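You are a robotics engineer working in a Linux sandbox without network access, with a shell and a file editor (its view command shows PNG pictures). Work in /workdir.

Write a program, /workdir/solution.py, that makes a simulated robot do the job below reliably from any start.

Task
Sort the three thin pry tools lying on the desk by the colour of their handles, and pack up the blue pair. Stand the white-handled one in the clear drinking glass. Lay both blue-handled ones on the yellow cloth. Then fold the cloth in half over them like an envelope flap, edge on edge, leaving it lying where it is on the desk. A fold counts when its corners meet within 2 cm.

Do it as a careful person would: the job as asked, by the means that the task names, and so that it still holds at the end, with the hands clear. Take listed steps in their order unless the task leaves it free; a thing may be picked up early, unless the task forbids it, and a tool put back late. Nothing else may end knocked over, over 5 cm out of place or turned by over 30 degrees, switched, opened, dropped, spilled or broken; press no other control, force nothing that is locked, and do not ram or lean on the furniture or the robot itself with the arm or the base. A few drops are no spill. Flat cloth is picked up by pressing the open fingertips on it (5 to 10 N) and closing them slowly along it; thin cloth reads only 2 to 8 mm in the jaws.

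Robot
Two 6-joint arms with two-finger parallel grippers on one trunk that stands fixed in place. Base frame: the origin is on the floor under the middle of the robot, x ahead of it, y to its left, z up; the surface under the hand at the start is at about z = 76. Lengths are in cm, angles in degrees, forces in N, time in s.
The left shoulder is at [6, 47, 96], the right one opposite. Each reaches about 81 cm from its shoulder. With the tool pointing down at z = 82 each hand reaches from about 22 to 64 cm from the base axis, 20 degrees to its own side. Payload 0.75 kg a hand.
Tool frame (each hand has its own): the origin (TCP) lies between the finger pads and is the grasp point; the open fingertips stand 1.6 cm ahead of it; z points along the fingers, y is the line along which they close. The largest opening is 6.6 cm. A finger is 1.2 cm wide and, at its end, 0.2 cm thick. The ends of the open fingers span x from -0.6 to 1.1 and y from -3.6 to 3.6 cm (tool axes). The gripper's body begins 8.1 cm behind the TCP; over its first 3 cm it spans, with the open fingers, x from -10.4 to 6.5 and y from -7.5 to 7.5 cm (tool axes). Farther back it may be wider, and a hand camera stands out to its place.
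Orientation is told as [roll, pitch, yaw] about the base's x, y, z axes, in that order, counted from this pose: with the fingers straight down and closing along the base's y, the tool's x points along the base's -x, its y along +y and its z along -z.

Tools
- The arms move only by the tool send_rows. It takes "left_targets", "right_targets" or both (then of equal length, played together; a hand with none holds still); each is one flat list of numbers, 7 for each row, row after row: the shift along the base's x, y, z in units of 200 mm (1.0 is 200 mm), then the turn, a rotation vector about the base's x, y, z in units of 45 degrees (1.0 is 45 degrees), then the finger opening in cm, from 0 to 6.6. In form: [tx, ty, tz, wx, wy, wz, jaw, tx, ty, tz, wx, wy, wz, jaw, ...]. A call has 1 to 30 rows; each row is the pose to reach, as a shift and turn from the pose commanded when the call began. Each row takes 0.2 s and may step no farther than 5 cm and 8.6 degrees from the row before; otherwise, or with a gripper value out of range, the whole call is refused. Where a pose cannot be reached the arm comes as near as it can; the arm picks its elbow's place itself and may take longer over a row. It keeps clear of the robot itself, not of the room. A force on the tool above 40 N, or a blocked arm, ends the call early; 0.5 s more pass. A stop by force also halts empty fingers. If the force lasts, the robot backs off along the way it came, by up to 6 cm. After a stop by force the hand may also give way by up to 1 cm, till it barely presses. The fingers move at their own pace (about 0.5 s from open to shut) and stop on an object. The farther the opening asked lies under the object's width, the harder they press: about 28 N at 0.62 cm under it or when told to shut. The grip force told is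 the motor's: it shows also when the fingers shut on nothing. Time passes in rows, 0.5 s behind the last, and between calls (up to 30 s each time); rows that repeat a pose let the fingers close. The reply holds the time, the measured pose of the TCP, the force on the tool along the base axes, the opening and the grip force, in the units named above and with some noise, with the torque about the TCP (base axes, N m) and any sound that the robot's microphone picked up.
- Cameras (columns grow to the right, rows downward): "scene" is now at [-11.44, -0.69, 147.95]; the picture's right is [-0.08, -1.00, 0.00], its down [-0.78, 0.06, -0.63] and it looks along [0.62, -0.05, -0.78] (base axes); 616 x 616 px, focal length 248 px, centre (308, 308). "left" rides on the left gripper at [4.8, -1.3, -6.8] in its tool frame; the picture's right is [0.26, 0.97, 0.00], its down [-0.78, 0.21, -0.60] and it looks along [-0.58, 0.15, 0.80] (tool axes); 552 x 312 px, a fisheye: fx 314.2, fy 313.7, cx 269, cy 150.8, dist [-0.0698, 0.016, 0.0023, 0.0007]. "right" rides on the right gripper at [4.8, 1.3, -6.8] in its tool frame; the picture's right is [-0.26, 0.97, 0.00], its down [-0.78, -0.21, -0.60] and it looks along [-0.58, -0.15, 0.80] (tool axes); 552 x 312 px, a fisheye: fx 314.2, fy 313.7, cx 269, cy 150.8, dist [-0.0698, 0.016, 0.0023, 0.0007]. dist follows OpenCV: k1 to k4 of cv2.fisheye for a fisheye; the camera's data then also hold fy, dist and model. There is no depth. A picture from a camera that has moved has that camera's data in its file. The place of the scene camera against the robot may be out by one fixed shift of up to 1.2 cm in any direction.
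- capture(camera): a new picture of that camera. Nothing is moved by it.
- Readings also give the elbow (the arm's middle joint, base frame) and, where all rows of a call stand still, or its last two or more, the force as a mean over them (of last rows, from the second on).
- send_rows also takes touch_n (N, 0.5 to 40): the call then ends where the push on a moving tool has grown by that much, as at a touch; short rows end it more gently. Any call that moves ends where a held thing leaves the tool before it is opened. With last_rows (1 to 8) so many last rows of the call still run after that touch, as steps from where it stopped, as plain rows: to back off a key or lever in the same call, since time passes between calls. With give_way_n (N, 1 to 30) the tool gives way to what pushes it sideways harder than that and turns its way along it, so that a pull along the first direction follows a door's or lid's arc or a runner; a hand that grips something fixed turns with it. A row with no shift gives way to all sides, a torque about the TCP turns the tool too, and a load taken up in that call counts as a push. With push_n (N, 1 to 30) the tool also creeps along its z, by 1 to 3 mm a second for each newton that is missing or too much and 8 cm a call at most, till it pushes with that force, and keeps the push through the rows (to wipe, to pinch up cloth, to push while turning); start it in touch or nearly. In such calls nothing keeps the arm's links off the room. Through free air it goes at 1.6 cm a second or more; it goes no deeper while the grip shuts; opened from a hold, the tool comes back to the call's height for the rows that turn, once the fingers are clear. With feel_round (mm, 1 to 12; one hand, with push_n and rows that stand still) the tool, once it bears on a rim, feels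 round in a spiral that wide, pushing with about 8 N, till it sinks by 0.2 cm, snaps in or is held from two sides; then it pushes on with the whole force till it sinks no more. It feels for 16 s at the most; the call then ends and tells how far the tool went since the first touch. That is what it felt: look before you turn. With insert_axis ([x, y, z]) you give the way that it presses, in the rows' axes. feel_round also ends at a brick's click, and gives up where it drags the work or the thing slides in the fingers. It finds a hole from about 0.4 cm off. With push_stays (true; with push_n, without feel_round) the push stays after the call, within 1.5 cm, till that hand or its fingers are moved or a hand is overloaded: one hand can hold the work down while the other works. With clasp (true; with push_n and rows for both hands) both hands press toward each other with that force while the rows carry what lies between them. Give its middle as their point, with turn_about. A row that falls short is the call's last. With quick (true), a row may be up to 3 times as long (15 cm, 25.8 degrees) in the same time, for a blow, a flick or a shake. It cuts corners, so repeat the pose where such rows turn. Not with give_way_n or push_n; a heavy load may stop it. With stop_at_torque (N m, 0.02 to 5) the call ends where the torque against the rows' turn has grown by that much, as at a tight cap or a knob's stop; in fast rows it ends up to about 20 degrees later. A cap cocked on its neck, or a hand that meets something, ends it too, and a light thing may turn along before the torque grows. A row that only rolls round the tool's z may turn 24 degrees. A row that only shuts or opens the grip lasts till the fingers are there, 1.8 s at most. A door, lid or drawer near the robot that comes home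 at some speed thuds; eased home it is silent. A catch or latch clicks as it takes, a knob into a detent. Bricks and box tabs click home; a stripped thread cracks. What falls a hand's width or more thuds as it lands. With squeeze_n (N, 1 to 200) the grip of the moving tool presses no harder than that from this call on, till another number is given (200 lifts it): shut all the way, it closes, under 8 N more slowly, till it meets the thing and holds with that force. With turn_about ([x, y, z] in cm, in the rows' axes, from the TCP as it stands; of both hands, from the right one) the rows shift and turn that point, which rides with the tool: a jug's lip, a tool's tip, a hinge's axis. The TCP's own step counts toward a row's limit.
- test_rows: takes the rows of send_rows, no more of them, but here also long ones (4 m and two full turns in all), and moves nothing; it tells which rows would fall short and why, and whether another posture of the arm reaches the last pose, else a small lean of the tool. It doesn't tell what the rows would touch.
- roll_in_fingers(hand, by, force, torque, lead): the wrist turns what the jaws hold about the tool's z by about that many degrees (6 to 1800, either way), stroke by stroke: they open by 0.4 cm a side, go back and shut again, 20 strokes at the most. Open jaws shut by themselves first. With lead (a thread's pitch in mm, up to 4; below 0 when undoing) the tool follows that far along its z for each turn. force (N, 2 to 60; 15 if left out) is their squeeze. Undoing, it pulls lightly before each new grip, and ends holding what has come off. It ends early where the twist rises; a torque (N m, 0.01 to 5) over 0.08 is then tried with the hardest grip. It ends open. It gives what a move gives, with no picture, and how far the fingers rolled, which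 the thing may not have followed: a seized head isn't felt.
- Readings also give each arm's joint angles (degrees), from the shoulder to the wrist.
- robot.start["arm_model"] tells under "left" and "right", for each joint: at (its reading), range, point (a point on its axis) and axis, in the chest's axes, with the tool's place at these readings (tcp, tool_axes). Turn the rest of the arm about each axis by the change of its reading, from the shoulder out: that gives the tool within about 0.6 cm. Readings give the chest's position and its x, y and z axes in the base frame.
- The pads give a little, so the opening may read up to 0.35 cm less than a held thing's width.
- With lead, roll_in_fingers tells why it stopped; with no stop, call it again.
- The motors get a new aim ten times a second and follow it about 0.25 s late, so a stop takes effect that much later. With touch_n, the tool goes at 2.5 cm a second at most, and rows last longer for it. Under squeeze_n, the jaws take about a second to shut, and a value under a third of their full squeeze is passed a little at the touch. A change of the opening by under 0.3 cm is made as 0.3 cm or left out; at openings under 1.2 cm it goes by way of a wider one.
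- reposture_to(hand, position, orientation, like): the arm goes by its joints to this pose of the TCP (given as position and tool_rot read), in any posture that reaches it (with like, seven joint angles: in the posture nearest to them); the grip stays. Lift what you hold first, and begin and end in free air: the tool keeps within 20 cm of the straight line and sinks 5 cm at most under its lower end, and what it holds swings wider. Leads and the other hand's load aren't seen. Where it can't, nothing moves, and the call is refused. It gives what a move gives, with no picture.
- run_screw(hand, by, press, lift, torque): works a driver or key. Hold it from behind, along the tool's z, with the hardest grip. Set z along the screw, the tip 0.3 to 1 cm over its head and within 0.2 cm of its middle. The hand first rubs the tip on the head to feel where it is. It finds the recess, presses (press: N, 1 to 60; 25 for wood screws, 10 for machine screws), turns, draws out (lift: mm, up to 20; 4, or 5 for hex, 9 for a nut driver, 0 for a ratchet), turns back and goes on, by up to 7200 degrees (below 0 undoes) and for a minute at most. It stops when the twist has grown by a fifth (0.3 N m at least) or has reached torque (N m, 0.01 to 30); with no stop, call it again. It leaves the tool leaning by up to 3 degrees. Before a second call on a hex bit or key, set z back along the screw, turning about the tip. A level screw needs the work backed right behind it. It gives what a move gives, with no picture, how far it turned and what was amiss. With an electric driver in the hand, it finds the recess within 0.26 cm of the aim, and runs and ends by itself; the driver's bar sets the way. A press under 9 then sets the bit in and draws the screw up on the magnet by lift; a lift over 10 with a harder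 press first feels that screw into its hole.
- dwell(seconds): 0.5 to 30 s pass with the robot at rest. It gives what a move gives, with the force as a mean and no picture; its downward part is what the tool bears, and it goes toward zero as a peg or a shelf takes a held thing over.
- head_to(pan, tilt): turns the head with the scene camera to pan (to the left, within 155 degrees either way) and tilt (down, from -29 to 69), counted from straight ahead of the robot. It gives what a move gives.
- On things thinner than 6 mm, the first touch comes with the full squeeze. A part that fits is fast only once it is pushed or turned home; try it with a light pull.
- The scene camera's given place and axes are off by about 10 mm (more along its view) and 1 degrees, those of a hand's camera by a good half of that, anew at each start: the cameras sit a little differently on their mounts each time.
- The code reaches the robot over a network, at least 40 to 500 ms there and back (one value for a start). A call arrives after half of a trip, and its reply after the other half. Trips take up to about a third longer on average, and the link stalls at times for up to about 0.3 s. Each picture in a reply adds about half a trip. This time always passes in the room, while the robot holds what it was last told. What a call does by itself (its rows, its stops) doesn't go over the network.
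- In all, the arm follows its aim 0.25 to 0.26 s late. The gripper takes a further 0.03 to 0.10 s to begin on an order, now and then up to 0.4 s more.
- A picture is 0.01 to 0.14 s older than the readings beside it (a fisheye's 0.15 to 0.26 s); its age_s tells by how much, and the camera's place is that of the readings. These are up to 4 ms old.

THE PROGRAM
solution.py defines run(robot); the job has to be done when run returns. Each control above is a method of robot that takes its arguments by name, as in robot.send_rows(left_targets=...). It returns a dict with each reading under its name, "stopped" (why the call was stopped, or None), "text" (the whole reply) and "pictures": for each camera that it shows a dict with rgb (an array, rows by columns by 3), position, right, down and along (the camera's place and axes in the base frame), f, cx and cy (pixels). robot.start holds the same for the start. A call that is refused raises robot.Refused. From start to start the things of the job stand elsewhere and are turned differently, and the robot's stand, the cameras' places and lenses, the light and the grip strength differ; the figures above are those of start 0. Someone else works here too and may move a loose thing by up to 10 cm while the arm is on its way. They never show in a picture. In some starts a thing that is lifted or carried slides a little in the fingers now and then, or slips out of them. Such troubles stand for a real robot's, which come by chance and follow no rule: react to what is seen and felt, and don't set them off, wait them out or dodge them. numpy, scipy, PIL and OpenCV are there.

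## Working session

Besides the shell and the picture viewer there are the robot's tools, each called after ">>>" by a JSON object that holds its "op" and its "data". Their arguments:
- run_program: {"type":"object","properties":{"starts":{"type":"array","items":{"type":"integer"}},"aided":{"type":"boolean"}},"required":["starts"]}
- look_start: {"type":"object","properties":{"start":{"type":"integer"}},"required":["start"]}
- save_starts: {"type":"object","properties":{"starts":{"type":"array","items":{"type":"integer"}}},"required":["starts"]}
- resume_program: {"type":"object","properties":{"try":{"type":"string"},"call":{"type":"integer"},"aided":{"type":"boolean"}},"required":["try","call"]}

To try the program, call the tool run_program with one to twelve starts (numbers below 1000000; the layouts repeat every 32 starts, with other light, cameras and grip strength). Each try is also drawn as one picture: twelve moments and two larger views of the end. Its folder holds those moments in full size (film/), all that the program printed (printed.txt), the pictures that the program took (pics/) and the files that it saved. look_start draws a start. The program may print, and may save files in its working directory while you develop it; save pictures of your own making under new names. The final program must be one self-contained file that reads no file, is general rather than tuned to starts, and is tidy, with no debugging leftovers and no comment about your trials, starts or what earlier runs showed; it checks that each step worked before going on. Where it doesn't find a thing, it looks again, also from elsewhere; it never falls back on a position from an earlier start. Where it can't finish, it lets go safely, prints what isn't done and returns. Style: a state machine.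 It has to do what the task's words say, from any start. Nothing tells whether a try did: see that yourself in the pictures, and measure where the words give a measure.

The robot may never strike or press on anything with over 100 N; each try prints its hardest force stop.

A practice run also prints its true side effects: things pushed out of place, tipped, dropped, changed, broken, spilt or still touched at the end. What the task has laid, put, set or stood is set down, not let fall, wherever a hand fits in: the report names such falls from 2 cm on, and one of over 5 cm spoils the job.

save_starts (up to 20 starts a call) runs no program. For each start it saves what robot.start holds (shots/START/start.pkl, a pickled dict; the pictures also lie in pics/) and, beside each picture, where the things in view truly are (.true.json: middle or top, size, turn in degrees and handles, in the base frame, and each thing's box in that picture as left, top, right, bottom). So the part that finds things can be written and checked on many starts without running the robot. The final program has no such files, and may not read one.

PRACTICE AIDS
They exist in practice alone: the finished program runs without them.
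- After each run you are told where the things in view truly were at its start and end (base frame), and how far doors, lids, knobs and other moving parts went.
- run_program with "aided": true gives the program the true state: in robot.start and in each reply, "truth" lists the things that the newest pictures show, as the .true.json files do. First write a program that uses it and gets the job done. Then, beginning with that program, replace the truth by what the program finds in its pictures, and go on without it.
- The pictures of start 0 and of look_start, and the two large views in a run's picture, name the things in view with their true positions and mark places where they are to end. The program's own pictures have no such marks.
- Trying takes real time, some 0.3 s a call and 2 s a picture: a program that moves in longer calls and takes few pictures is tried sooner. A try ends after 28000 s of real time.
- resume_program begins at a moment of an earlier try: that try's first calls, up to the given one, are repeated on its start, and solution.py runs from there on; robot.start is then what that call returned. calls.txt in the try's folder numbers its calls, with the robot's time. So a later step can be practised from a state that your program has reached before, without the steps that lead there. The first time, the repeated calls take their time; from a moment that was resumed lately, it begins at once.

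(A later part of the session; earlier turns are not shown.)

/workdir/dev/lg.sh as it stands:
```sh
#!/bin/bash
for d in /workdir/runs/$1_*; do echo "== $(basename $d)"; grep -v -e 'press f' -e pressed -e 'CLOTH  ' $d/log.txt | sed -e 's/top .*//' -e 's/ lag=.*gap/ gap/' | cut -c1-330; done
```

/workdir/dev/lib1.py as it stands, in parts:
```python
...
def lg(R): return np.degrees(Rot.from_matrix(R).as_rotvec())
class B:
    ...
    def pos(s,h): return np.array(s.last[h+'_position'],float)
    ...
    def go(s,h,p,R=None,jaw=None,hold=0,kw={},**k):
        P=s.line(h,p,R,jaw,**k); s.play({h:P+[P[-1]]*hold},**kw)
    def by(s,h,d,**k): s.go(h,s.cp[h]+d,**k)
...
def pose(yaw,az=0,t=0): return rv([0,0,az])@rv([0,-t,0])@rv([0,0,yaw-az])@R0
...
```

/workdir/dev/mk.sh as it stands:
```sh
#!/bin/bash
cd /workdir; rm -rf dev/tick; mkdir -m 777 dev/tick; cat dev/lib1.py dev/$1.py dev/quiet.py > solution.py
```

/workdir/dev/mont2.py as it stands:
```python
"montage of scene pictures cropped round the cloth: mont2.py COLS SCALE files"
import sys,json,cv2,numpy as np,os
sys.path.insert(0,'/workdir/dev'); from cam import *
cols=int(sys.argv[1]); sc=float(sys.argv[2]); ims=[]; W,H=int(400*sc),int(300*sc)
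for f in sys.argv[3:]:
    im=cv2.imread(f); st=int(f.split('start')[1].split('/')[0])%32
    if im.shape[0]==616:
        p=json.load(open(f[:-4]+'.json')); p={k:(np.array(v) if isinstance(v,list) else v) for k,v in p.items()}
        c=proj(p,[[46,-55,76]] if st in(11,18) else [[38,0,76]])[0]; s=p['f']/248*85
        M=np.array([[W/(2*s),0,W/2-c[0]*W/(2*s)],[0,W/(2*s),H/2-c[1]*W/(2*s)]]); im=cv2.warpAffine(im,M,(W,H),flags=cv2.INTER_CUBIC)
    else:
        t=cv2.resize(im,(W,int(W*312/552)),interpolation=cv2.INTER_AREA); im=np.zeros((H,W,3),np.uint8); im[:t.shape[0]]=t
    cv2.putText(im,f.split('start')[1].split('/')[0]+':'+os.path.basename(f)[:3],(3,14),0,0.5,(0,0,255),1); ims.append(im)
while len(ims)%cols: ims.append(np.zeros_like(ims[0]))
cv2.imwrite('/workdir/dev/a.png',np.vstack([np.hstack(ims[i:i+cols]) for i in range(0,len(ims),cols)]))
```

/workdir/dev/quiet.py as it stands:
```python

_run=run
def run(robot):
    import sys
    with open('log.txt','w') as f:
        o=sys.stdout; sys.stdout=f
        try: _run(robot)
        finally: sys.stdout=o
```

```bash
cd /workdir; grep -v 'CLOTH' runs/019_start33/log.txt | cut -c1-260; grep CLOTH runs/019_start33/log.txt | cut -c1-120; ls runs/019_start33/pics; python3 dev/mont2.py 3 1.2 $(ls runs/019_start33/pics/*.png | tail -9)
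```

```text
pressed  t=76.8 r p=[26.43, -20.77, 78.16] lag=[0.22 0.01 1.17] r=[1.3, -1.6, -0.4] F=[-0.07, -0.89, 12.47] gap=0.0 ff=16.6 
   press f 5.1 lag 0.23 steps 4
slid     t=79.5 r p=[26.62, -22.6, 78.09] lag=[0.41 0.68 1.1 ] r=[1.9, -2.1, -0.4] F=[6.55, 13.92, 9.71] gap=0.0 ff=16.1 
moved [ 0.19 -1.83 -0.07]
DELTA 3 [0, -2.5] [[-1.1, -2.5, 0.0], [-0.1, -2.5, -0.2], [-2.3, -3.3, -5.2], [-6.1, -1.7, -5.3]]
pressed  t=95.8 r p=[24.18, -24.22, 78.07] lag=[0.19 0.19 1.15] r=[1.3, -1.6, -0.4] F=[0.04, 0.98, 13.14] gap=0.0 ff=16.1 
   press f 5.7 lag 0.2 steps 4
slid     t=98.5 r p=[21.7, -24.56, 77.63] lag=[ 0.21 -0.15  0.71] r=[0.5, -1.1, -0.4] F=[4.81, 5.34, 1.26] gap=0.0 ff=16.5 
moved [-2.48 -0.34 -0.44]
DELTA 7 [-2.5, 0] [[0.3, -0.2, 0.0], [-1.9, -0.1, -0.8], [-1.5, 0.0, -1.4], [0.3, 0.1, 0.0]]
pressed  t=113.2 r p=[25.15, 2.05, 78.4] lag=[ 0.19 -0.09  0.99] r=[0.9, -1.4, -0.3] F=[0.42, -0.19, 8.43] gap=0.0 ff=15.4 
   press f 2.9 lag 0.23 steps 3
slid     t=116.0 r p=[27.08, 2.23, 78.38] lag=[-0.38  0.09  0.97] r=[1.0, -1.3, -0.2] F=[-10.29, -18.87, 7.75] gap=0.0 ff=15.7 
moved [ 1.93  0.18 -0.02]
DELTA 3 [2.5, 0] [[1.7, 0.2, 0.0], [-0.3, 0.6, -0.2], [-0.2, 0.8, -0.4], [-0.3, 0.9, 1.8]]
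pressed  t=133.5 r p=[24.74, 3.24, 78.16] lag=[0.26 0.01 1.31] r=[1.2, -1.5, -0.4] F=[-0.5, -2.97, 11.36] gap=0.0 ff=16.0 
   press f 6.3 lag 0.74 steps 6
slid     t=136.3 r p=[24.99, 5.59, 78.19] lag=[ 0.51 -0.14  1.34] r=[1.2, -1.6, -0.6] F=[-6.45, -23.51, 11.57] gap=0.0 ff=16.3 
moved [0.25 2.35 0.03]
DELTA 7 [0, 2.5] [[0.3, 2.1, 0.0], [-0.1, 2.5, -1.8], [0.4, 2.8, -2.2], [0.1, 2.3, 0.1]]
CLOTH  [[24.7, 9.1, 76.3], [23.8, -23.2, 76.5], [23.9, -23.3, 80.5], [28.4, 6.3, 79.4]] top 80.5 open 0.46 {'centre': [3
CLOTH  [[23.6, 6.6, 76.3], [23.7, -25.7, 76.3], [21.6, -26.6, 75.3], [22.3, 4.6, 74.1]] top 78.0 open 0.55 {'centre': [3
CLOTH  [[23.9, 6.4, 76.3], [21.8, -25.8, 75.5], [20.1, -26.6, 73.9], [22.6, 4.7, 74.1]] top 78.0 open 0.52 {'centre': [2
CLOTH  [[25.6, 6.6, 76.3], [21.5, -25.2, 75.3], [19.9, -25.8, 73.5], [22.3, 5.6, 75.9]] top 78.1 open 0.54 {'centre': [2
CLOTH  [[25.9, 8.7, 76.3], [21.4, -22.7, 73.5], [20.3, -23.0, 71.3], [22.4, 7.9, 76.0]] top 78.0 open 0.52 {'centre': [2
045_scene.json
045_scene.png
046_scene.json
046_scene.png
059_right.json
059_right.png
063_scene.json
063_scene.png
076_right.json
076_right.png
080_scene.json
080_scene.png
092_right.json
092_right.png
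095_scene.json
095_scene.png
110_right.json
110_right.png
113_scene.json
113_scene.png
```

View /workdir/dev/a.png

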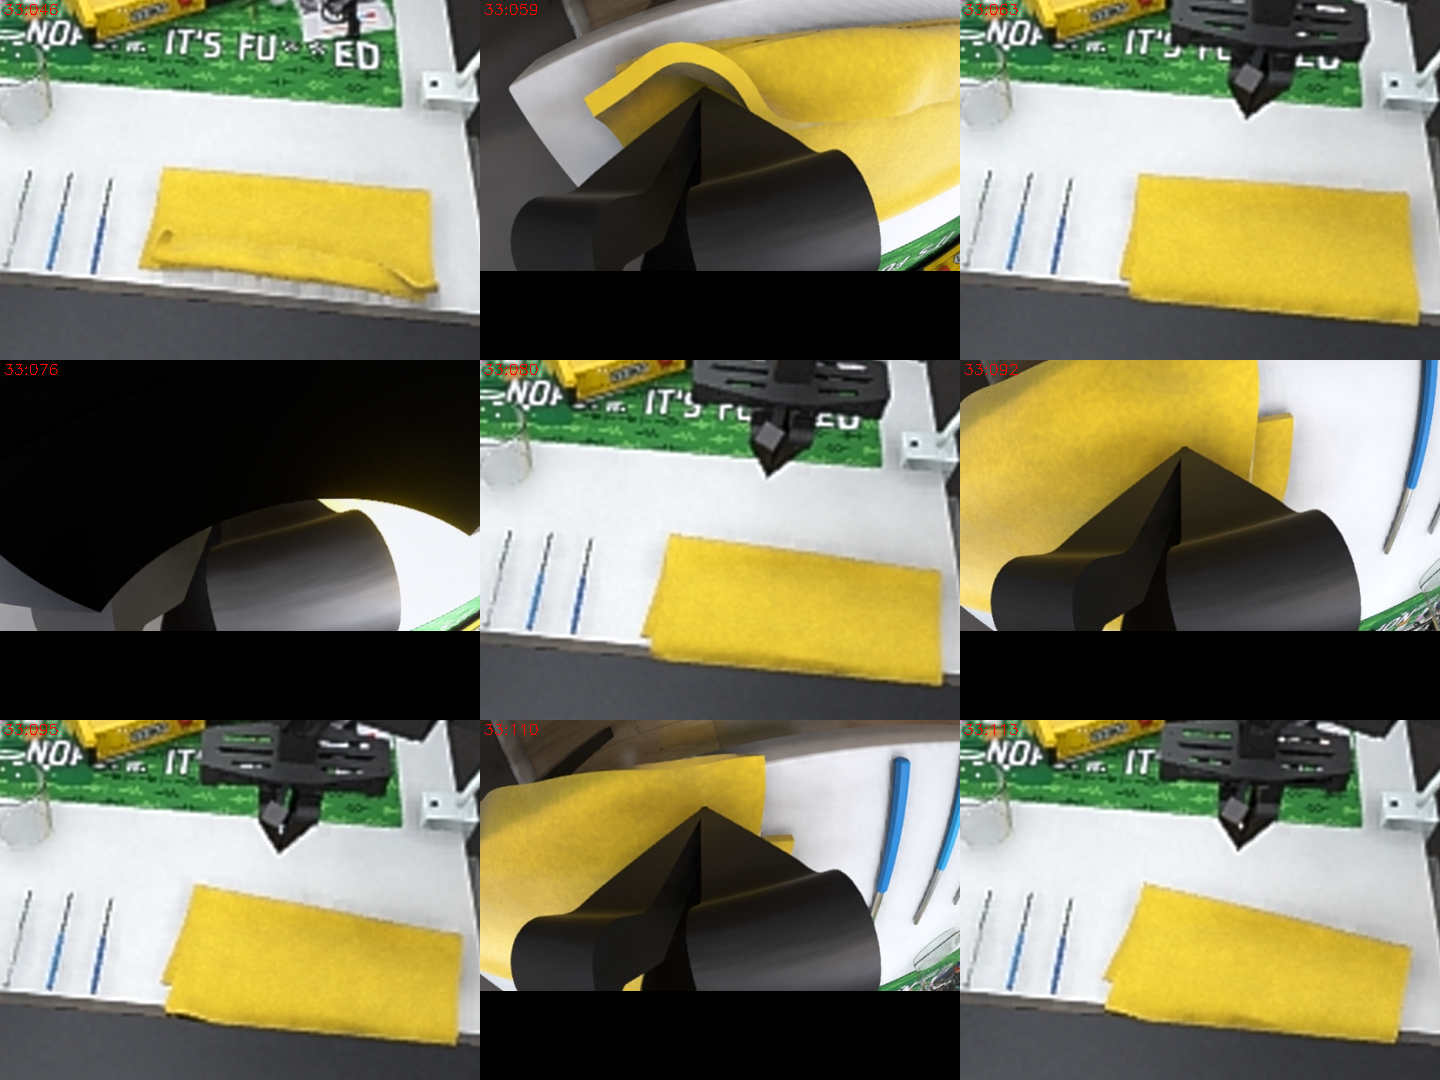

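```bash
cd /workdir; dev/lg.sh 017 | cut -c1-200; python3 dev/mont2.py 4 1.0 runs/017_start1/pics/03[35]_scene.png runs/017_start1/pics/04*_scene.png runs/017_start65/pics/03[3-9]_scene.png runs/017_start65/pics/04*_scene.png runs/017_start97/pics/03[3-9]_scene.png runs/017_start97/pics/04*_scene.png
```

```text
== 017_start1
3 {'g': 60, 'yaw': 80, 'jaw': 3.5, 't': 10, 'H': 13, 'z': 78.5}
lean 15
shut     t=22.4 r p=[54.71, -21.6, 78.1] gap=0.5 ff=5.7 
shut     t=44.9 l p=[54.33, 6.53, 78.32] gap=0.32 ff=9.1 
CLOTH pinched [[25.4, 9.2, 76.3], [24.7, -23.2, 76.4], [55.4, -22.1, 76.4], [56.0, 6.7, 76.5]] 
there    t=56.9 r p=[26.5, -19.93, 81.3] gap=0.42 ff=3.6 
there    t=56.9 l p=[27.04, 6.05, 80.57] gap=0.28 ff=7.6 
CLOTH there [[24.1, 9.1, 76.3], [25.2, -23.3, 76.4], [27.1, -18.5, 79.1], [26.5, 5.1, 78.7]] 
CLOTH second [[24.1, 9.1, 76.3], [25.2, -23.3, 76.4], [23.7, -22.7, 77.3], [23.9, 9.0, 76.9]] 
ERR left [-0.2 -0.1] right [-1.5  0.6] 0.6 1.8
== 017_start33
2 {'g': 75, 'yaw': 120, 'jaw': 3.5, 't': 10, 'H': 13, 'z': 77.5}
lean 18
shut     t=16.1 r p=[55.19, -21.61, 78.09] gap=0.4 ff=19.7 
shut     t=36.0 l p=[54.76, 6.25, 78.28] gap=0.45 ff=4.5 
CLOTH pinched [[25.0, 9.1, 76.3], [24.4, -23.3, 76.4], [55.9, -22.2, 76.4], [56.4, 6.4, 76.5]] 
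there    t=46.3 r p=[25.25, -19.73, 80.03] gap=0.38 ff=20.0 
there    t=46.3 l p=[25.89, 5.49, 79.64] gap=0.35 ff=2.5 
CLOTH there [[24.5, 8.9, 76.3], [23.8, -23.2, 76.5], [25.5, -18.3, 78.0], [26.6, 4.7, 77.7]] 
CLOTH second [[24.7, 9.1, 76.3], [23.8, -23.2, 76.5], [23.9, -23.3, 80.5], [28.4, 6.3, 79.4]] 
ERR left [ 3.7 -2.8] right [ 0.1 -0.1] 5.6 4.0
== 017_start65
1 {'g': 60, 'yaw': 120, 'jaw': 3.5, 't': 10, 'H': 13, 'z': 77.5}
lean 15
shut     t=17.4 r p=[54.73, -21.73, 78.13] gap=0.32 ff=32.7 
shut     t=35.6 l p=[54.36, 6.48, 78.33] gap=0.25 ff=33.2 
CLOTH pinched [[25.5, 9.2, 76.3], [24.6, -23.2, 76.4], [55.3, -22.1, 76.3], [55.9, 6.2, 77.4]] 
there    t=47.5 r p=[26.42, -19.87, 80.25] gap=0.25 ff=33.6 
there    t=47.5 l p=[27.27, 6.01, 79.64] gap=0.23 ff=32.8 
CLOTH there [[23.2, 9.1, 76.3], [25.2, -23.3, 76.4], [26.1, -18.3, 78.0], [26.8, 5.0, 77.8]] 
CLOTH second [[23.3, 9.1, 76.3], [25.2, -23.3, 76.4], [23.7, -22.7, 77.4], [22.8, 8.8, 76.7]] 
ERR left [-0.5 -0.3] right [-1.5  0.6] 0.7 1.9
== 017_start97
0 {'g': 45, 'yaw': 90, 'jaw': 3.5, 't': 10, 'H': 13, 'z': 77.5}
lean 14
STOP stopped in row 5 (right hand): the held thing left the tool; the commanded pose is now the measured one
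shut     t=18.0 r p=[54.14, -21.85, 78.02] gap=1.48 ff=0.2 stopped in row 5 (right hand): the held thing left the tool; the commanded pose is now the measured one
shut     t=36.8 l p=[54.18, 6.92, 78.37] gap=0.32 ff=28.2 
CLOTH pinched [[24.9, 9.5, 76.3], [24.4, -22.8, 76.4], [55.2, -22.5, 76.4], [55.2, 7.6, 76.4]] 
there    t=49.1 r p=[26.76, -20.22, 80.0] gap=0.28 ff=26.8 
there    t=49.1 l p=[27.41, 6.71, 79.67] gap=0.28 ff=28.1 
CLOTH there [[23.5, 9.4, 76.3], [24.6, -22.9, 76.4], [28.1, -19.9, 78.2], [29.0, 6.1, 77.8]] 
CLOTH second [[23.4, 9.3, 76.3], [24.6, -22.9, 76.5], [24.2, -22.1, 77.8], [24.4, 9.4, 77.7]] 
ERR left [1.  0.1] right [-0.4  0.8] 1.7 1.6[ WARN:0@0.224] global loadsave.cpp:275 findDecoder imread_('runs/017_start1/pics/03[35]_scene.png'): can't open/read file: check file path/integrity
Traceback (most recent call last):
  File "/workdir/dev/mont2.py", line 7, in <module>
    if im.shape[0]==616:
       ^^^^^^^^
AttributeError: 'NoneType' object has no attribute 'shape'
```

View /workdir/dev/a.png

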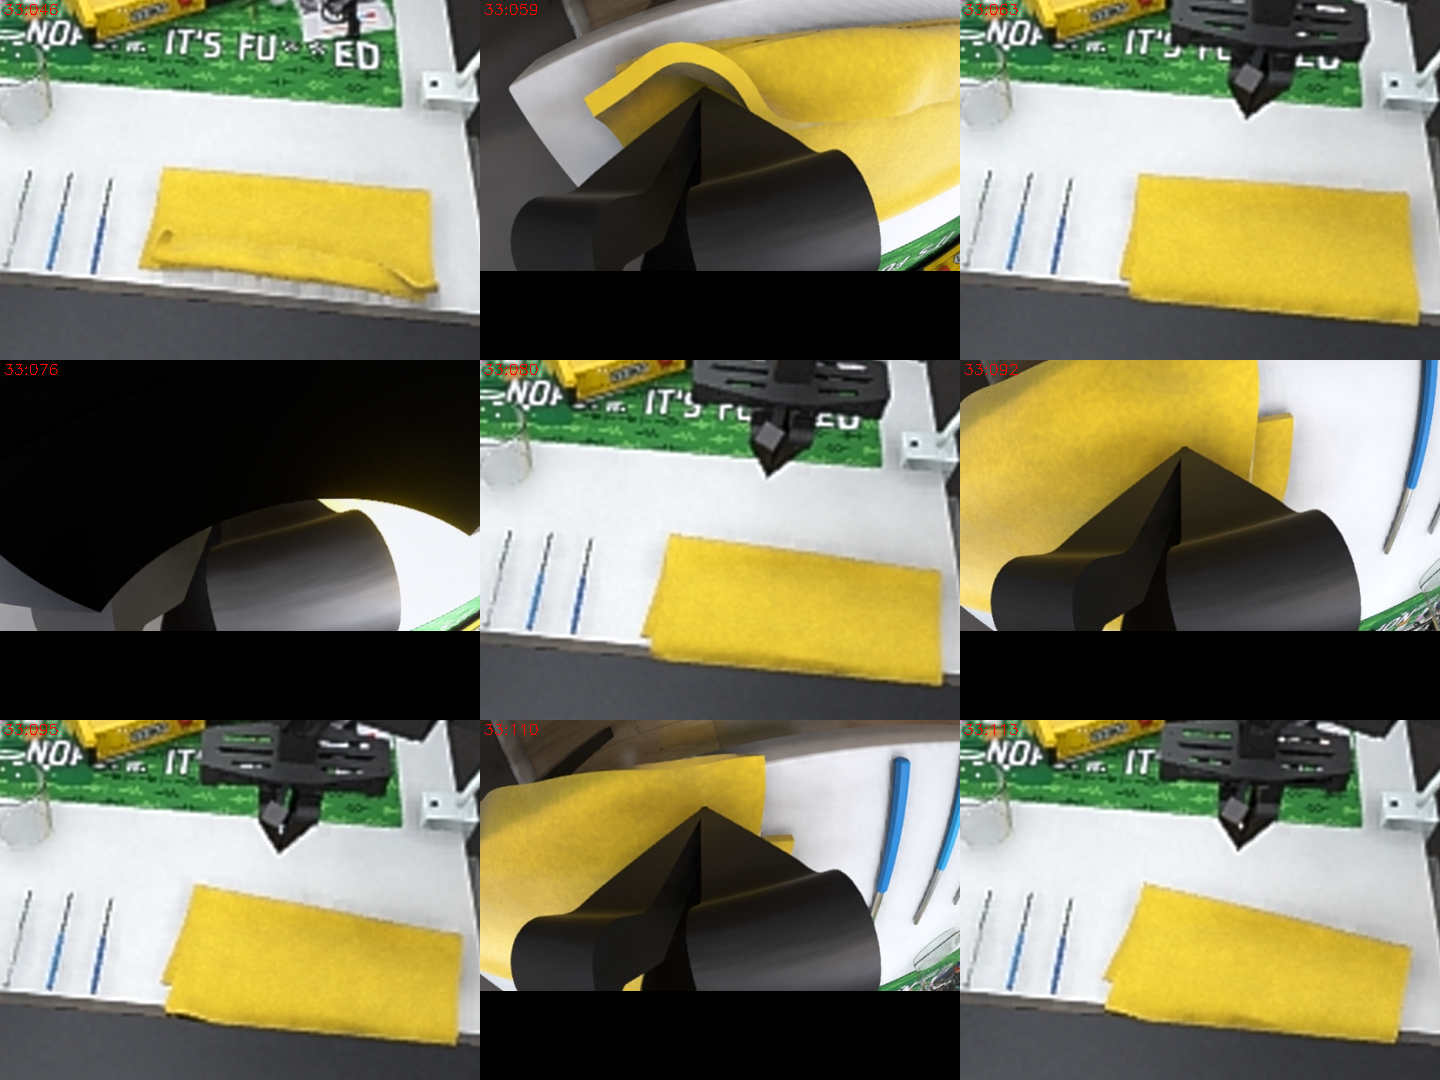

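```bash
cd /workdir; cat > dev/e15.py <<'EOF'
def run(robot):
    b=B(robot); print(robot.start['arm_model'])
    def rows(h,P): return [float(x) for p,R,j in P for x in np.r_[(p-b.cp[h])/20,lg(R@b.cR[h].T)/45,j]]
    r=robot.test_rows(left_targets=rows('left',[(np.array([40,20,90.]),pose(0),3)])); print('A',r)
    r=robot.test_rows(left_targets=rows('left',[(np.array([40,20,90.]),pose(0),3),(np.array([70,0,90.]),pose(0),3)])); print('B',r)
    for t in (10,15,20,25):
        r=robot.test_rows(left_targets=rows('left',[(np.array([26,24,90.]),pose(0,0,t),3),(np.array([26,24,76.6]),pose(0,0,t),3)])); print('C',t,r['text'])
    b.go('left',[70,10,100],pose(0)); print({k:v for k,v in b.last.items() if k not in('pictures','truth')})
    b.by('left',[-5,0,0]); print(b.last['text'])
    r=robot.head_to(pan=5,tilt=55); print({k:v for k,v in r.items() if k not in('pictures','truth')}, r['pictures'].keys())
    b.last=dict(r); b.cp['left']=b.pos('left')
    b.go('left',[26,24,90],pose(0,0,30));b.go('left',[26,24,78],pose(0,0,30)); print(b.last['text'])
    b.by('left',[0,0,5]); print(b.last['text'])
EOF
dev/mk.sh e15
```

```text
(no output)
```

>>> {"op": "run_program", "data": {"starts": [0], "aided": true}}

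```text
start 0: the program ran to its end; ended at 9 s after 12 calls; force stops 0; side effects: none; picture: runs/020_start0/film.png
truly, at the start (base frame, cm): pry tool middle [30.3, 24.0, 76.4], turned -90.0 degrees; beaker top [47.5, 18.4, 77.2], turned -120.0 degrees; pry tool middle [30.3, 19.0, 76.4], turned -90.0 degrees; microfibre cloth middle [40.3, -7.3, 76.3], its own corners [[23.8, 9.7, 76.3], [23.5, -22.7, 76.4], [55.8, -23.5, 76.5], [56.0, 8.7, 76.7]], 100% lying open; pry tool middle [30.3, 14.0, 76.4], turned -90.0 degrees; right desk area top [40.2, -7.2, 76.0], turned -90.0 degrees; rinsing glass middle [47.5, 18.4, 80.6], turned -120.0 degrees; task lamp switch middle [54.6, -26.2, 78.8], slid to 0.0 (shut 0.0, open 0.7); joystick middle [66.9, 14.8, 89.3], turned to -0.0 degrees (shut 0.0, open -12.0); coin button middle [67.9, 27.0, 87.5], slid to -0.0 (shut 0.0, open 0.3); start button middle [64.6, 7.4, 81.1], slid to -0.0 (shut 0.0, open 0.3); select button middle [67.5, 2.4, 81.1], slid to -0.0 (shut 0.0, open 0.3); b button middle [72.7, 3.9, 85.8], slid to -0.0 (shut 0.0, open 0.3); arcade control panel middle [72.1, 8.9, 85.3], turned to -0.0 degrees (shut 0.0, open 75.0); screen link lead middle [78.6, 31.4, 98.8]; a button middle [74.9, 0.8, 86.0], slid to -0.0 (shut 0.0, open 0.3)
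truly, at the end (base frame, cm): pry tool middle [30.3, 24.0, 76.4], turned -90.0 degrees; beaker top [47.5, 18.4, 77.2], turned -120.0 degrees; pry tool middle [30.3, 19.0, 76.4], turned -90.0 degrees; microfibre cloth middle [40.3, -7.3, 76.3], its own corners [[23.8, 9.7, 76.3], [23.5, -22.7, 76.4], [55.8, -23.5, 76.5], [56.0, 8.7, 76.7]], 100% lying open; pry tool middle [30.3, 14.0, 76.4], turned -90.0 degrees; right desk area top [40.2, -7.2, 76.0], turned -90.0 degrees; rinsing glass middle [47.5, 18.4, 80.6], turned -120.0 degrees; task lamp switch middle [54.6, -26.2, 78.8], slid to 0.0 (shut 0.0, open 0.7); start button middle [64.6, 7.4, 81.1], slid to -0.0 (shut 0.0, open 0.3); select button middle [67.5, 2.4, 81.1], slid to -0.0 (shut 0.0, open 0.3); joystick middle [66.9, 14.8, 89.3], turned to -0.0 degrees (shut 0.0, open -12.0); b button middle [72.7, 3.9, 85.8], slid to -0.0 (shut 0.0, open 0.3); coin button middle [67.9, 27.0, 87.5], slid to -0.0 (shut 0.0, open 0.3); nippers handle middle [60.3, 46.7, 76.7], turned to -0.0 degrees (shut 0.0, open 14.0); arcade control panel middle [72.1, 8.9, 85.3], turned to -0.0 degrees (shut 0.0, open 75.0); a button middle [74.9, 0.8, 86.0], slid to -0.0 (shut 0.0, open 0.3)
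truly, parts that move: task lamp switch slides from 0 (shut) to 7 (open) mm: 0 at the start, 0 to 0 on the way, 0 at the end; joystick turns from 0 (shut) to -12 (open) degrees: -0 at the start, -0 to -0 on the way, -0 at the end; coin button slides from 0 (shut) to 3 (open) mm: -0 at the start, -0 to -0 on the way, -0 at the end; start button slides from 0 (shut) to 3 (open) mm: -0 at the start, -0 to -0 on the way, -0 at the end; select button slides from 0 (shut) to 3 (open) mm: -0 at the start, -0 to -0 on the way, -0 at the end; b button slides from 0 (shut) to 3 (open) mm: -0 at the start, -0 to -0 on the way, -0 at the end; arcade control panel turns from 0 (shut) to 75 (open) degrees: -0 at the start, -0 to -0 on the way, -0 at the end; a button slides from 0 (shut) to 3 (open) mm: -0 at the start, -0 to -0 on the way, -0 at the end
```

```bash
cd /workdir; cat runs/020_start0/log.txt | cut -c1-1800
```

```text
{'left': {'at': [34.6, 3.56, 0.0, 80.27, -0.02, 96.81, 34.53], 'range': [[-175.0, 175.0], [-104.0, 70.0], [0.0, 0.0], [2.0, 178.0], [-175.0, 175.0], [-105.0, 126.0], [-175.0, 175.0]], 'point': [[6.0, 47.0, -4.8], [6.0, 47.0, 0.0], [6.0, 47.0, 0.0], [12.43, 42.57, 29.57], [28.79, 31.27, 31.72], [36.98, 25.63, 32.79], [36.88, 25.7, 22.32]], 'axis': [[0.0, 0.0, -1.0], [0.5679, 0.8231, 0.0], [0.0, 0.0, 0.0], [0.5679, 0.8231, 0.0], [-0.8183, 0.5646, -0.1074], [0.5679, 0.8231, 0.0004], [0.009, -0.0067, 0.9999]], 'slides': [False, False, False, False, False, False, False], 'tcp': [36.81, 25.76, 12.82], 'tool_axes': [[-1.0, 0.0004, 0.0082], [0.0005, 1.0, 0.0067], [-0.0082, 0.0067, -0.9999]]}, 'right': {'at': [54.99, 31.7, 0.0, 54.75, -0.03, 94.49, 54.96], 'range': [[-175.0, 175.0], [-104.0, 70.0], [0.0, 0.0], [2.0, 178.0], [-175.0, 175.0], [-105.0, 126.0], [-175.0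, 175.0]], 'point': [[6.0, -47.0, -4.81], [6.0, -47.0, 0.0], [6.0, -47.0, 0.0], [17.95, -29.94, 22.39], [29.4, -13.59, 23.63], [35.13, -5.41, 24.25], [35.03, -5.56, 13.78]], 'axis': [[0.0, 0.0, 1.0], [-0.8191, 0.5737, 0.0], [0.0, 0.0, 0.0], [-0.8191, 0.5737, 0.0], [0.5726, 0.8175, 0.062], [-0.8191, 0.5737, -0.0005], [-0.009, -0.0137, -0.9999]], 'slides': [False, False, False, False, False, False, False], 'tcp': [34.96, -5.69, 4.28], 'tool_axes': [[-1.0, 0.0003, 0.0082], [0.0002, 0.9999, -0.0137], [-0.0082, -0.0137, -0.9999]]}}
A {'stopped': None, 'text': 'every row is in reach', 'every row is in reach': '', 'truth': [{'name': 'pry tool', 'centre': [30.3, 24.0, 76.4], 'size': [0.7, 0.7, 13.5], 'yaw': -90.0, 'tilt': 90, 'foot_top_z': [76.0, 76.7]}, {'name': 'beaker', 'top': [47.5, 18.4, 77.2], 'size': [4.9, 4.9], 'yaw': -120.0}, {'name': 'pry tool', 'centre': [30.3, 19.0, 76.4], 'size': [0.7, 0.7, 13.5], 'yaw': -90.0, 'tilt': 90, 'foot_top_z': [76.0, 76.7]}, {'name': 'microfibre cloth', 'centre': [40.3, -7.3, 76.3], 'corners': [[55.8, -23.5, 76.5], [56.0, 8.7, 76.7], [23.8, 9.7, 76.3], [23.5, -22.7, 76.4]], 'top_z': 76.8, 'own_corners': [[23.8, 9.7, 76.3], [23.5, -22.7, 76.4], [55.8, -23.5, 76.5], [56.0, 8.7, 76.7]], 'lies_open': 1.0}, {'name': 'pry tool', 'centre': [30.3, 14.0, 76.4], 'size': [0.7, 0.7, 13.5], 'yaw': -90.0, 'tilt': 90, 'foot_top_z': [76.0, 76.7]}, {'name': 'right desk area', 'top': [40.2, -7.2, 76.0], 'size': [35.0, 34.2], 'yaw': -90.0}, {'name': 'rinsing glass', 'centre': [47.5, 18.4, 80.6], 'size': [8.0, 7.8, 9.2], 'yaw': -120.0, 'tilt': 0, 'foot_top_z': [76.0, 85.2]}, {'name': 'task lamp switch', 'centre': [54.6, -26.2, 78.8], 'handles': [[54.6, -26.2, 78.9]], 'moves': 'slides', 'axis': [1.0, 0.0, 0.0], 'now': 0.0, 'shut_open': [0.0, 0.7]}, {'name': 'joystick',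 'centre': [66.9, 14.8, 89.3], 'handles': [[66.6, 14.6, 90.0]], 'moves': 'turns', 'axis': [-0.5, 0.87, 0.0], 'pivot': [68.6, 15.8, 84.9], 'now': -0.0, 'shut_open': [0.0, -12.0]}, {'name': 'coin button', 'centre': [67.9, 27.0, 87.5], 'handles': [[67.7, 27.3, 87.5]], 'moves': 'slides', 'axis': [0.5, -0.87, 0.0], 'now': -0.0, 'shut_open': [0.0, 0.3]}, {'name': 'start button', 'centre': [64.6, 7.4, 81.1], 'handles': [[64.3, 7.2, 81.1]], 'moves': 'slides', 'axis': [0.87, 0.5, 0.0], 'now': -0.0, 'shut_open': [0.0, 0.3]}, {'
B {'stopped': None, 'text': 'left hand would fall short: row 2 (row 2: the arm is stretched; short by 20.1 cm and 0.0 degrees; no clear posture reaches the last pose from here)', 'left hand would fall short': 'row 2 (row 2: the arm is stretched; short by 20.1 cm and 0.0 degrees; no clear posture reaches the last pose from here)', 'truth': [{'name': 'pry tool', 'centre': [30.3, 24.0, 76.4], 'size': [0.7, 0.7, 13.5], 'yaw': -90.0, 'tilt': 90, 'foot_top_z': [76.0, 76.7]}, {'name': 'beaker', 'top': [47.5, 18.4, 77.2], 'size': [4.9, 4.9], 'yaw': -120.0}, {'name': 'pry tool', 'centre': [30.3, 19.0, 76.4], 'size': [0.7, 0.7, 13.5], 'yaw': -90.0, 'tilt': 90, 'foot_top_z': [76.0, 76.7]}, {'name': 'microfibre cloth', 'centre': [40.3, -7.3, 76.3], 'corners': [[55.8, -23.5, 76.5], [56.0, 8.7, 76.7], [23.8, 9.7, 76.3], [23.5, -22.7, 76.4]], 'top_z': 76.8, 'own_corners': [[23.8, 9.7, 76.3], [23.5, -22.7, 76.4], [55.8, -23.5, 76.5], [56.0, 8.7, 76.7]], 'lies_open': 1.0}, {'name': 'pry tool', 'centre': [30.3, 14.0, 76.4], 'size': [0.7, 0.7, 13.5], 'yaw': -90.0, 'tilt': 90, 'foot_top_z': [76.0, 76.7]}, {'name': 'right desk area', 'top': [40.2, -7.2, 76.0], 'size': [35.0, 34.2], 'yaw': -90.0}, {'name': 'rinsing glass', 'centre': [47.5, 18.4, 80.6], 'size': [8.0, 7.8, 9.2], 'yaw':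 -120.0, 'tilt': 0, 'foot_top_z': [76.0, 85.2]}, {'name': 'task lamp switch', 'centre': [54.6, -26.2, 78.8], 'handles': [[54.6, -26.2, 78.9]], 'moves': 'slides', 'axis': [1.0, 0.0, 0.0], 'now': 0.0, 'shut_open': [0.0, 0.7]}, {'name': 'joystick', 'centre': [66.9, 14.8, 89.3], 'handles': [[66.6, 14.6, 90.0]], 'moves': 'turns', 'axis': [-0.5, 0.87, 0.0], 'pivot': [68.6, 15.8, 84.9], 'now': -0.0, 'shut_open': [0.0, -12.0]}, {'name': 'coin button', 'centre': [67.9, 27.0, 87.5], 'handles': [[67.7, 27.3, 87.5]], 'moves'
C 10 every row is in reach
C 15 left hand would fall short: row 2 (row 2: the arm would meet the robot's body; short by 0.4 cm and 0.0 degrees; no clear posture reaches the last pose from here; it does with the tool turned by [-10.0, 11.0, -3.0] degrees about the base axes)
C 20 left hand would fall short: row 2 (row 2: the arm would meet the robot's body; short by 1.5 cm and 0.0 degrees; no clear posture reaches the last pose from here; it does with the tool turned by [-10.0, 11.0, -4.0] degrees about the base axes)
C 25 left hand would fall short: row 2 (row 2: the arm would meet the robot's body; short by 2.5 cm and 0.0 degrees; no clear posture reaches the last pose from here; it does with the tool turned by [0.0, 15.0, 0.0] degrees about the base axes)
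TEXT [(array([ 51.06,  18.7 , 104.63]), array([ 70.,  10., 100.]))] ['time_s: 2.3']
{'stopped': None, 'text': "time_s: 2.3\nleft_position: [51.06, 18.7, 104.63]\nleft_tool_rot: [0.2, 0.3, -0.1]\nleft_ft_force: [-13.0, 7.1, -4.9]\nleft_wrist_torque: [-0.1, -0.11, 0.01]\nleft_finger_gap: 6.59\nleft_finger_force: 0.1\nleft_joint angles: [32.1, 48.0, 0.0, 16.3, 0.0, 116.1, 32.0]\nleft_elbow: [28.3, 32.99, 111.59]\nleft hand out of reach, approached as far as the arm can: row 6 (row 6: the arm is stretched; short by 1.0 cm and 0.0 degrees)\nright_position: [35.0, -5.68, 100.28]\nright_tool_rot: [-0.7, 0.4, 0.0]\nright_ft_force: [3.8, 4.3, 1.6]\nright_wrist_torque: [-0.03, 0.09, 0.04]\nright_finger_gap: 6.59\nright_finger_force: 0.1\nright_joint angles: [55.0, 31.7, 0.0, 54.8, 0.0, 94.4, 55.0]\nright_elbow: [17.91, -29.89, 118.41]\nleft joints allow a turn about the tool's z of: [200.0, -140.0]\nchest position: [0.0, 0.0, 95.99]\nchest axes: [[1.0, 0.0, 0.0], [0.0, 1.0, 0.0], [0.0, 0.0, 1.0]]\nhead pan, tilt: [-4.3, 51.2]", 'time_s': 2.3, 'left_position': [51.06, 18.7, 104.63], 'left_tool_rot': [0.2, 0.3, -0.1], 'left_ft_force': [-13.0, 7.1, -4.9], 'left_wrist_torque': [-0.1, -0.11, 0.01], 'left_finger_gap': 6.59, 'left_finger_force': 0.1, 'left_joint angles': [32.1, 48.0, 0.0, 16.3, 0.0, 116.1, 32.0], 'left_elbow': [28.3, 32.99, 111.59], 'left hand out of reach, approached as far as the arm can': 'row 6 (row 6: the arm is stretched; short by 1.0 cm and 0.0 degrees)', 'right_position': [35.0, -5.68, 100.28], 'right_tool_rot': [-0.7, 0.4, 0.0], 'right_ft_force': [3.8, 4.3, 1.6], 'right_wrist_torque': [-0.03, 0.09, 0.04], 'right_finger_gap': 6.59, 'right_finger_force': 0.1, 'right_joint angles': [55.0, 31.7, 0.0, 54.8, 0.0, 94.4, 55.0], 'right_elbow': [17.91, -29.89, 118.41], "left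 joints allow a turn about the tool's z of": [200.0, -140.0], 'chest position': 
TEXT [(array([ 46.77,  18.75, 103.63]), array([ 65.,  10., 100.]))] ['time_s: 3.4']
time_s: 3.4
left_position: [46.77, 18.75, 103.63]
left_tool_rot: [0.8, 1.1, -0.1]
left_ft_force: [22.9, -14.9, 8.1]
left_wrist_torque: [0.09, 0.15, -0.03]
left_finger_gap: 6.59
left_finger_force: 0.2
left_joint angles: [34.8, 30.8, 0.0, 49.9, 0.0, 100.7, 34.7]
left_elbow: [22.8, 35.31, 118.71]
right_position: [34.99, -5.68, 100.27]
right_tool_rot: [-0.7, 0.4, 0.0]
right_ft_force: [3.4, 3.9, 2.2]
right_wrist_torque: [0.0, 0.09, 0.01]
right_finger_gap: 6.59
right_finger_force: 0.1
right_joint angles: [55.0, 31.7, 0.0, 54.8, 0.0, 94.4, 55.0]
right_elbow: [17.91, -29.89, 118.41]
left joints allow a turn about the tool's z of: [210.0, -140.0]
chest position: [0.0, 0.0, 95.99]
chest axes: [[1.0, 0.0, 0.0], [0.0, 1.0, 0.0], [0.0, 0.0, 1.0]]
head pan, tilt: [-4.3, 51.2]
{'stopped': None, 'text': 'time_s: 4.6\nleft_position: [46.55, 18.83, 103.35]\nleft_tool_rot: [1.1, 1.5, 0.0]\nleft_ft_force: [24.4, -16.1, 9.0]\nleft_wrist_torque: [0.19, 0.28, -0.03]\nleft_finger_gap: 6.59\nleft_finger_force: 0.1\nleft_joint angles: [34.8, 30.5, 0.0, 50.9, 0.0, 100.5, 34.7]\nleft_elbow: [22.69, 35.39, 118.8]\nright_position: [34.99, -5.69, 100.27]\nright_tool_rot: [-0.7, 0.4, 0.0]\nright_ft_force: [2.9, 3.9, 1.5]\nright_wrist_torque: [0.0, 0.11, 0.01]\nright_finger_gap: 6.59\nright_finger_force: 0.1\nright_joint angles: [55.0, 31.7, 0.0, 54.8, -0.1, 94.4, 55.0]\nright_elbow: [17.91, -29.89, 118.41]\nchest position: [0.0, 0.0, 95.99]\nchest axes: [[1.0, 0.0, 0.0], [0.0, 1.0, 0.0], [0.0, 0.0, 1.0]]\nhead pan, tilt: [5.0, 55.0]', 'time_s': 4.6, 'left_position': [46.55, 18.83, 103.35], 'left_tool_rot': [1.1, 1.5, 0.0], 'left_ft_force':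 [24.4, -16.1, 9.0], 'left_wrist_torque': [0.19, 0.28, -0.03], 'left_finger_gap': 6.59, 'left_finger_force': 0.1, 'left_joint angles': [34.8, 30.5, 0.0, 50.9, 0.0, 100.5, 34.7], 'left_elbow': [22.69, 35.39, 118.8], 'right_position': [34.99, -5.69, 100.27], 'right_tool_rot': [-0.7, 0.4, 0.0], 'right_ft_force': [2.9, 3.9, 1.5], 'right_wrist_torque': [0.0, 0.11, 0.01], 'right_finger_gap': 6.59, 'right_finger_force': 0.1, 'right_joint angles': [55.0, 31.7, 0.0, 54.8, -0.1, 94.4, 55.0], 'right_elbow': [17.91, -29.89, 118.41], 'chest position': [0.0, 0.0, 95.99], 'chest axes': [[1.0, 0.0, 0.0], [0.0, 1.0, 0.0], [0.0, 0.0, 1.0]], 'head pan, tilt': [5.0, 55.0]} dict_keys([])
time_s: 8.4
left_position: [25.73, 24.08, 80.76]
left_tool_rot: [-0.9, -30.9, 0.4]
left_ft_force: [0.1, -2.6, 6.1]
left_wrist_torque: [0.17, -0.14, 0.17]
left_finger_gap: 6.59
left_finger_force: 0.0
left_joint angles: [67.4, 9.7, 0.0, 143.2, -66.2, 30.9, 126.9]
left_elbow: [10.2, 36.91, 124.59]
left hand out of reach, approached as far as the arm can: row 4 (row 4: the arm would meet the robot's body; short by 0.4 cm and 0.0 degrees)
right_position: [34.98, -5.69, 100.26]
right_tool_rot: [-0.8, 0.4, 0.0]
right_ft_force: [1.5, 3.3, 1.6]
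right_wrist_torque: [0.02, 0.09, 0.03]
right_finger_gap: 6.59
right_finger_force: 0.0
right_joint angles: [55.0, 31.7, 0.0, 54.8, -0.1, 94.4, 55.0]
right_elbow: [17.91, -29.89, 118.41]
left joints allow a turn about the tool's z of: [30.0, -40.0]
chest position: [0.0, 0.0, 95.99]
chest axes: [[1.0, 0.0, 0.0], [0.0, 1.0, 0.0], [0.0, 0.0, 1.0]]
head pan, tilt: [5.0, 55.0]
time_s: 9.4
left_position: [25.35, 24.83, 84.44]
left_tool_rot: [1.7, -29.9, -1.2]
left_ft_force: [0.1, 2.1, -10.5]
left_wrist_torque: [-0.2, 0.04, -0.2]
left_finger_gap: 6.59
left_finger_force: 0.1
left_joint angles: [67.3, 1.2, 0.0, 142.3, -51.1, 36.8, 108.5]
left_elbow: [8.51, 40.89, 125.89]
right_position: [34.98, -5.69, 100.26]
right_tool_rot: [-0.8, 0.4, 0.0]
right_ft_force: [1.8, 2.6, 0.9]
right_wrist_torque: [-0.02, 0.07, 0.02]
right_finger_gap: 6.59
right_finger_force: 0.1
right_joint angles: [55.0, 31.7, 0.0, 54.9, -0.1, 94.4, 55.0]
right_elbow: [17.91, -29.89, 118.41]
left joints allow a turn about the tool's z of: [280.0, -60.0]
chest position: [0.0, 0.0, 95.99]
chest axes: [[1.0, 0.0, 0.0], [0.0, 1.0, 0.0], [0.0, 0.0, 1.0]]
head pan, tilt: [5.0, 55.0]
```

```bash
cd /workdir
python3 - <<'EOF'
import cv2,numpy as np,glob
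fs=['shots/11/pics/000_scene.png','shots/18/pics/000_scene.png',sorted(glob.glob('runs/018_start43/pics/*scene.png'))[-1],sorted(glob.glob('runs/017_start1/pics/*scene.png'))[-1]]
ims=[cv2.imread(f) for f in fs]
cv2.imwrite('dev/a.png',np.vstack([np.hstack(ims[:2]),np.hstack(ims[2:])]))
import pickle
for i in range(32):
    s=pickle.load(open(f'shots/{i}/start.pkl','rb')); print(i,s['left_position'],s['left_tool_rot'][2],s['right_position'],s['right_tool_rot'][2],s['head pan, tilt'],round(s['pictures']['scene']['f']))
EOF
```

```text
0 [36.81, 25.74, 108.81] 0.0 [34.97, -5.71, 100.29] 0.0 [-4.3, 51.2] 248
1 [38.71, 25.42, 105.78] 0.0 [35.09, -4.53, 98.38] 0.1 [2.4, 64.2] 283
2 [35.38, 22.42, 107.27] 0.0 [34.71, -6.81, 99.79] 0.1 [-6.4, 44.1] 246
3 [33.82, 24.64, 107.36] 0.0 [35.0, -5.3, 101.82] 0.0 [-0.6, 49.8] 253
4 [41.46, 31.86, 103.86] 0.0 [28.39, -5.98, 108.2] 0.1 [-5.8, 57.5] 286
5 [36.18, 33.32, 108.24] -0.1 [35.25, -3.17, 100.19] 0.1 [8.1, 57.7] 317
6 [34.96, 22.95, 108.12] -0.1 [35.22, -2.77, 95.55] 0.2 [6.3, 45.5] 255
7 [43.67, 38.23, 102.65] 0.0 [34.73, -6.64, 97.76] 0.1 [-4.8, 58.0] 283
8 [35.57, 28.81, 106.35] 0.0 [28.51, -5.31, 104.93] 0.0 [11.1, 59.4] 270
9 [40.34, 25.45, 98.82] -0.1 [35.06, -5.03, 101.18] 0.0 [10.8, 57.5] 280
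10 [35.1, 27.85, 104.57] -0.1 [34.69, -7.03, 103.49] 0.1 [4.2, 55.1] 258
11 [28.84, -2.32, 95.52] -0.1 [35.64, -41.34, 108.82] 0.1 [-47.7, 30.5] 250
12 [41.96, 28.72, 102.71] 0.0 [28.54, -5.27, 106.98] 0.0 [0.3, 63.4] 256
13 [34.92, 23.1, 108.18] 0.0 [34.76, -6.68, 99.12] 0.0 [9.1, 61.7] 310
14 [41.9, 28.73, 105.37] -0.1 [35.15, -3.86, 95.66] 0.1 [3.9, 59.5] 311
15 [33.94, 24.48, 106.24] -0.1 [35.09, -4.32, 95.61] 0.1 [4.6, 49.7] 305
16 [34.98, 22.99, 103.64] -0.1 [28.24, -6.48, 104.44] 0.0 [3.3, 48.7] 238
17 [35.59, 30.8, 104.65] 0.0 [34.41, -8.14, 98.12] 0.1 [0.1, 52.8] 296
18 [28.6, -4.57, 95.54] -0.1 [30.42, -41.4, 98.69] 0.1 [-45.2, 44.6] 242
19 [39.41, 23.85, 104.99] 0.0 [34.8, -6.4, 101.35] 0.1 [8.8, 67.0] 230
20 [41.82, 26.28, 102.0] 0.0 [35.12, -4.11, 95.68] 0.2 [-6.4, 57.7] 307
21 [42.99, 35.49, 103.5] -0.1 [34.28, -8.81, 99.21] 0.0 [-2.3, 49.7] 300
22 [35.03, 22.93, 102.35] -0.1 [34.13, -9.41, 99.41] 0.1 [8.3, 44.9] 255
23 [35.67, 21.86, 105.8] -0.1 [34.65, -7.42, 103.21] 0.1 [-5.1, 45.4] 261
24 [45.23, 38.44, 103.12] -0.1 [34.73, -6.87, 100.72] 0.1 [3.3, 54.9] 252
25 [31.41, 16.44, 107.68] -0.1 [34.26, -8.94, 102.71] 0.1 [-9.6, 55.1] 316
26 [37.42, 27.6, 98.43] 0.0 [28.68, -4.31, 105.11] 0.2 [-7.5, 56.3] 301
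27 [32.49, 26.4, 107.66] -0.1 [35.11, -3.8, 95.59] 0.0 [-0.6, 59.4] 310
28 [39.57, 34.43, 98.17] -0.1 [28.03, -7.44, 105.77] 0.1 [-10.9, 58.3] 246
29 [40.92, 33.69, 107.09] -0.1 [35.21, -3.66, 99.99] 0.1 [8.5, 53.1] 290
30 [45.68, 31.4, 98.09] -0.1 [35.22, -3.53, 99.85] 0.2 [10.5, 51.5] 239
31 [38.08, 29.45, 102.78] -0.1 [28.74, -3.97, 104.07] 0.1 [-11.1, 48.6] 234
```

View /workdir/dev/a.png

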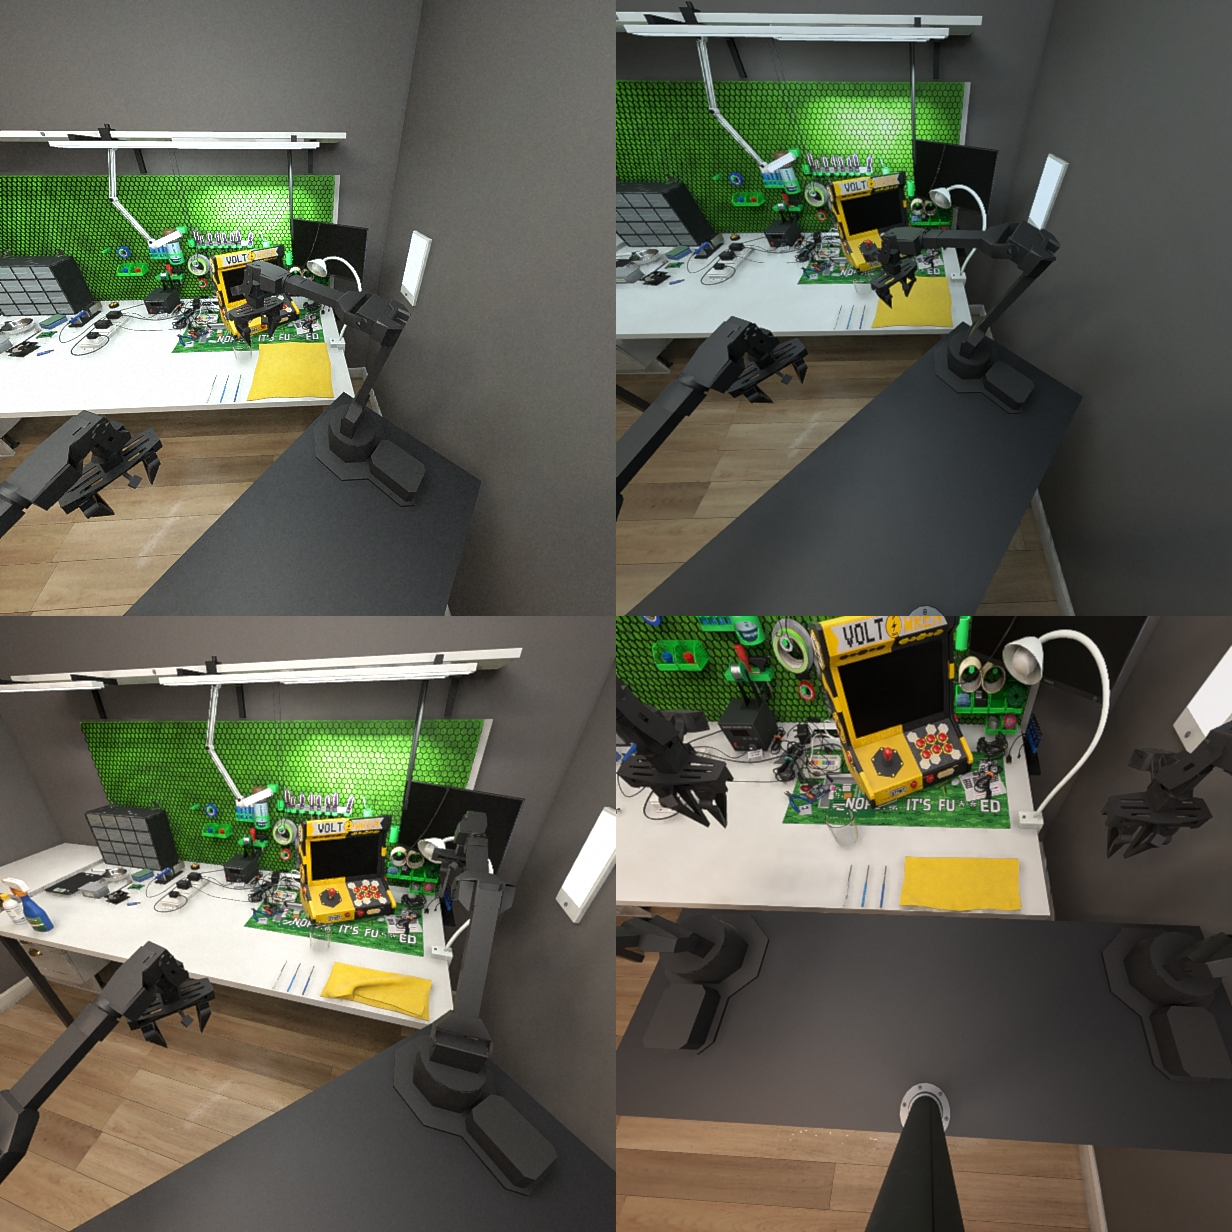

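```bash
cd /workdir; python3 - <<'EOF'
import cv2,numpy as np,glob
fs=[f'shots/{i}/pics/000_left.png' for i in (0,1,3,6,13,25)]+[f'shots/{i}/pics/000_right.png' for i in (11,18)]
ims=[cv2.imread(f) for f in fs]
cv2.imwrite('dev/a.png',np.vstack([np.hstack(ims[i:i+2]) for i in range(0,8,2)]))
EOF
```

```text
(no output)
```

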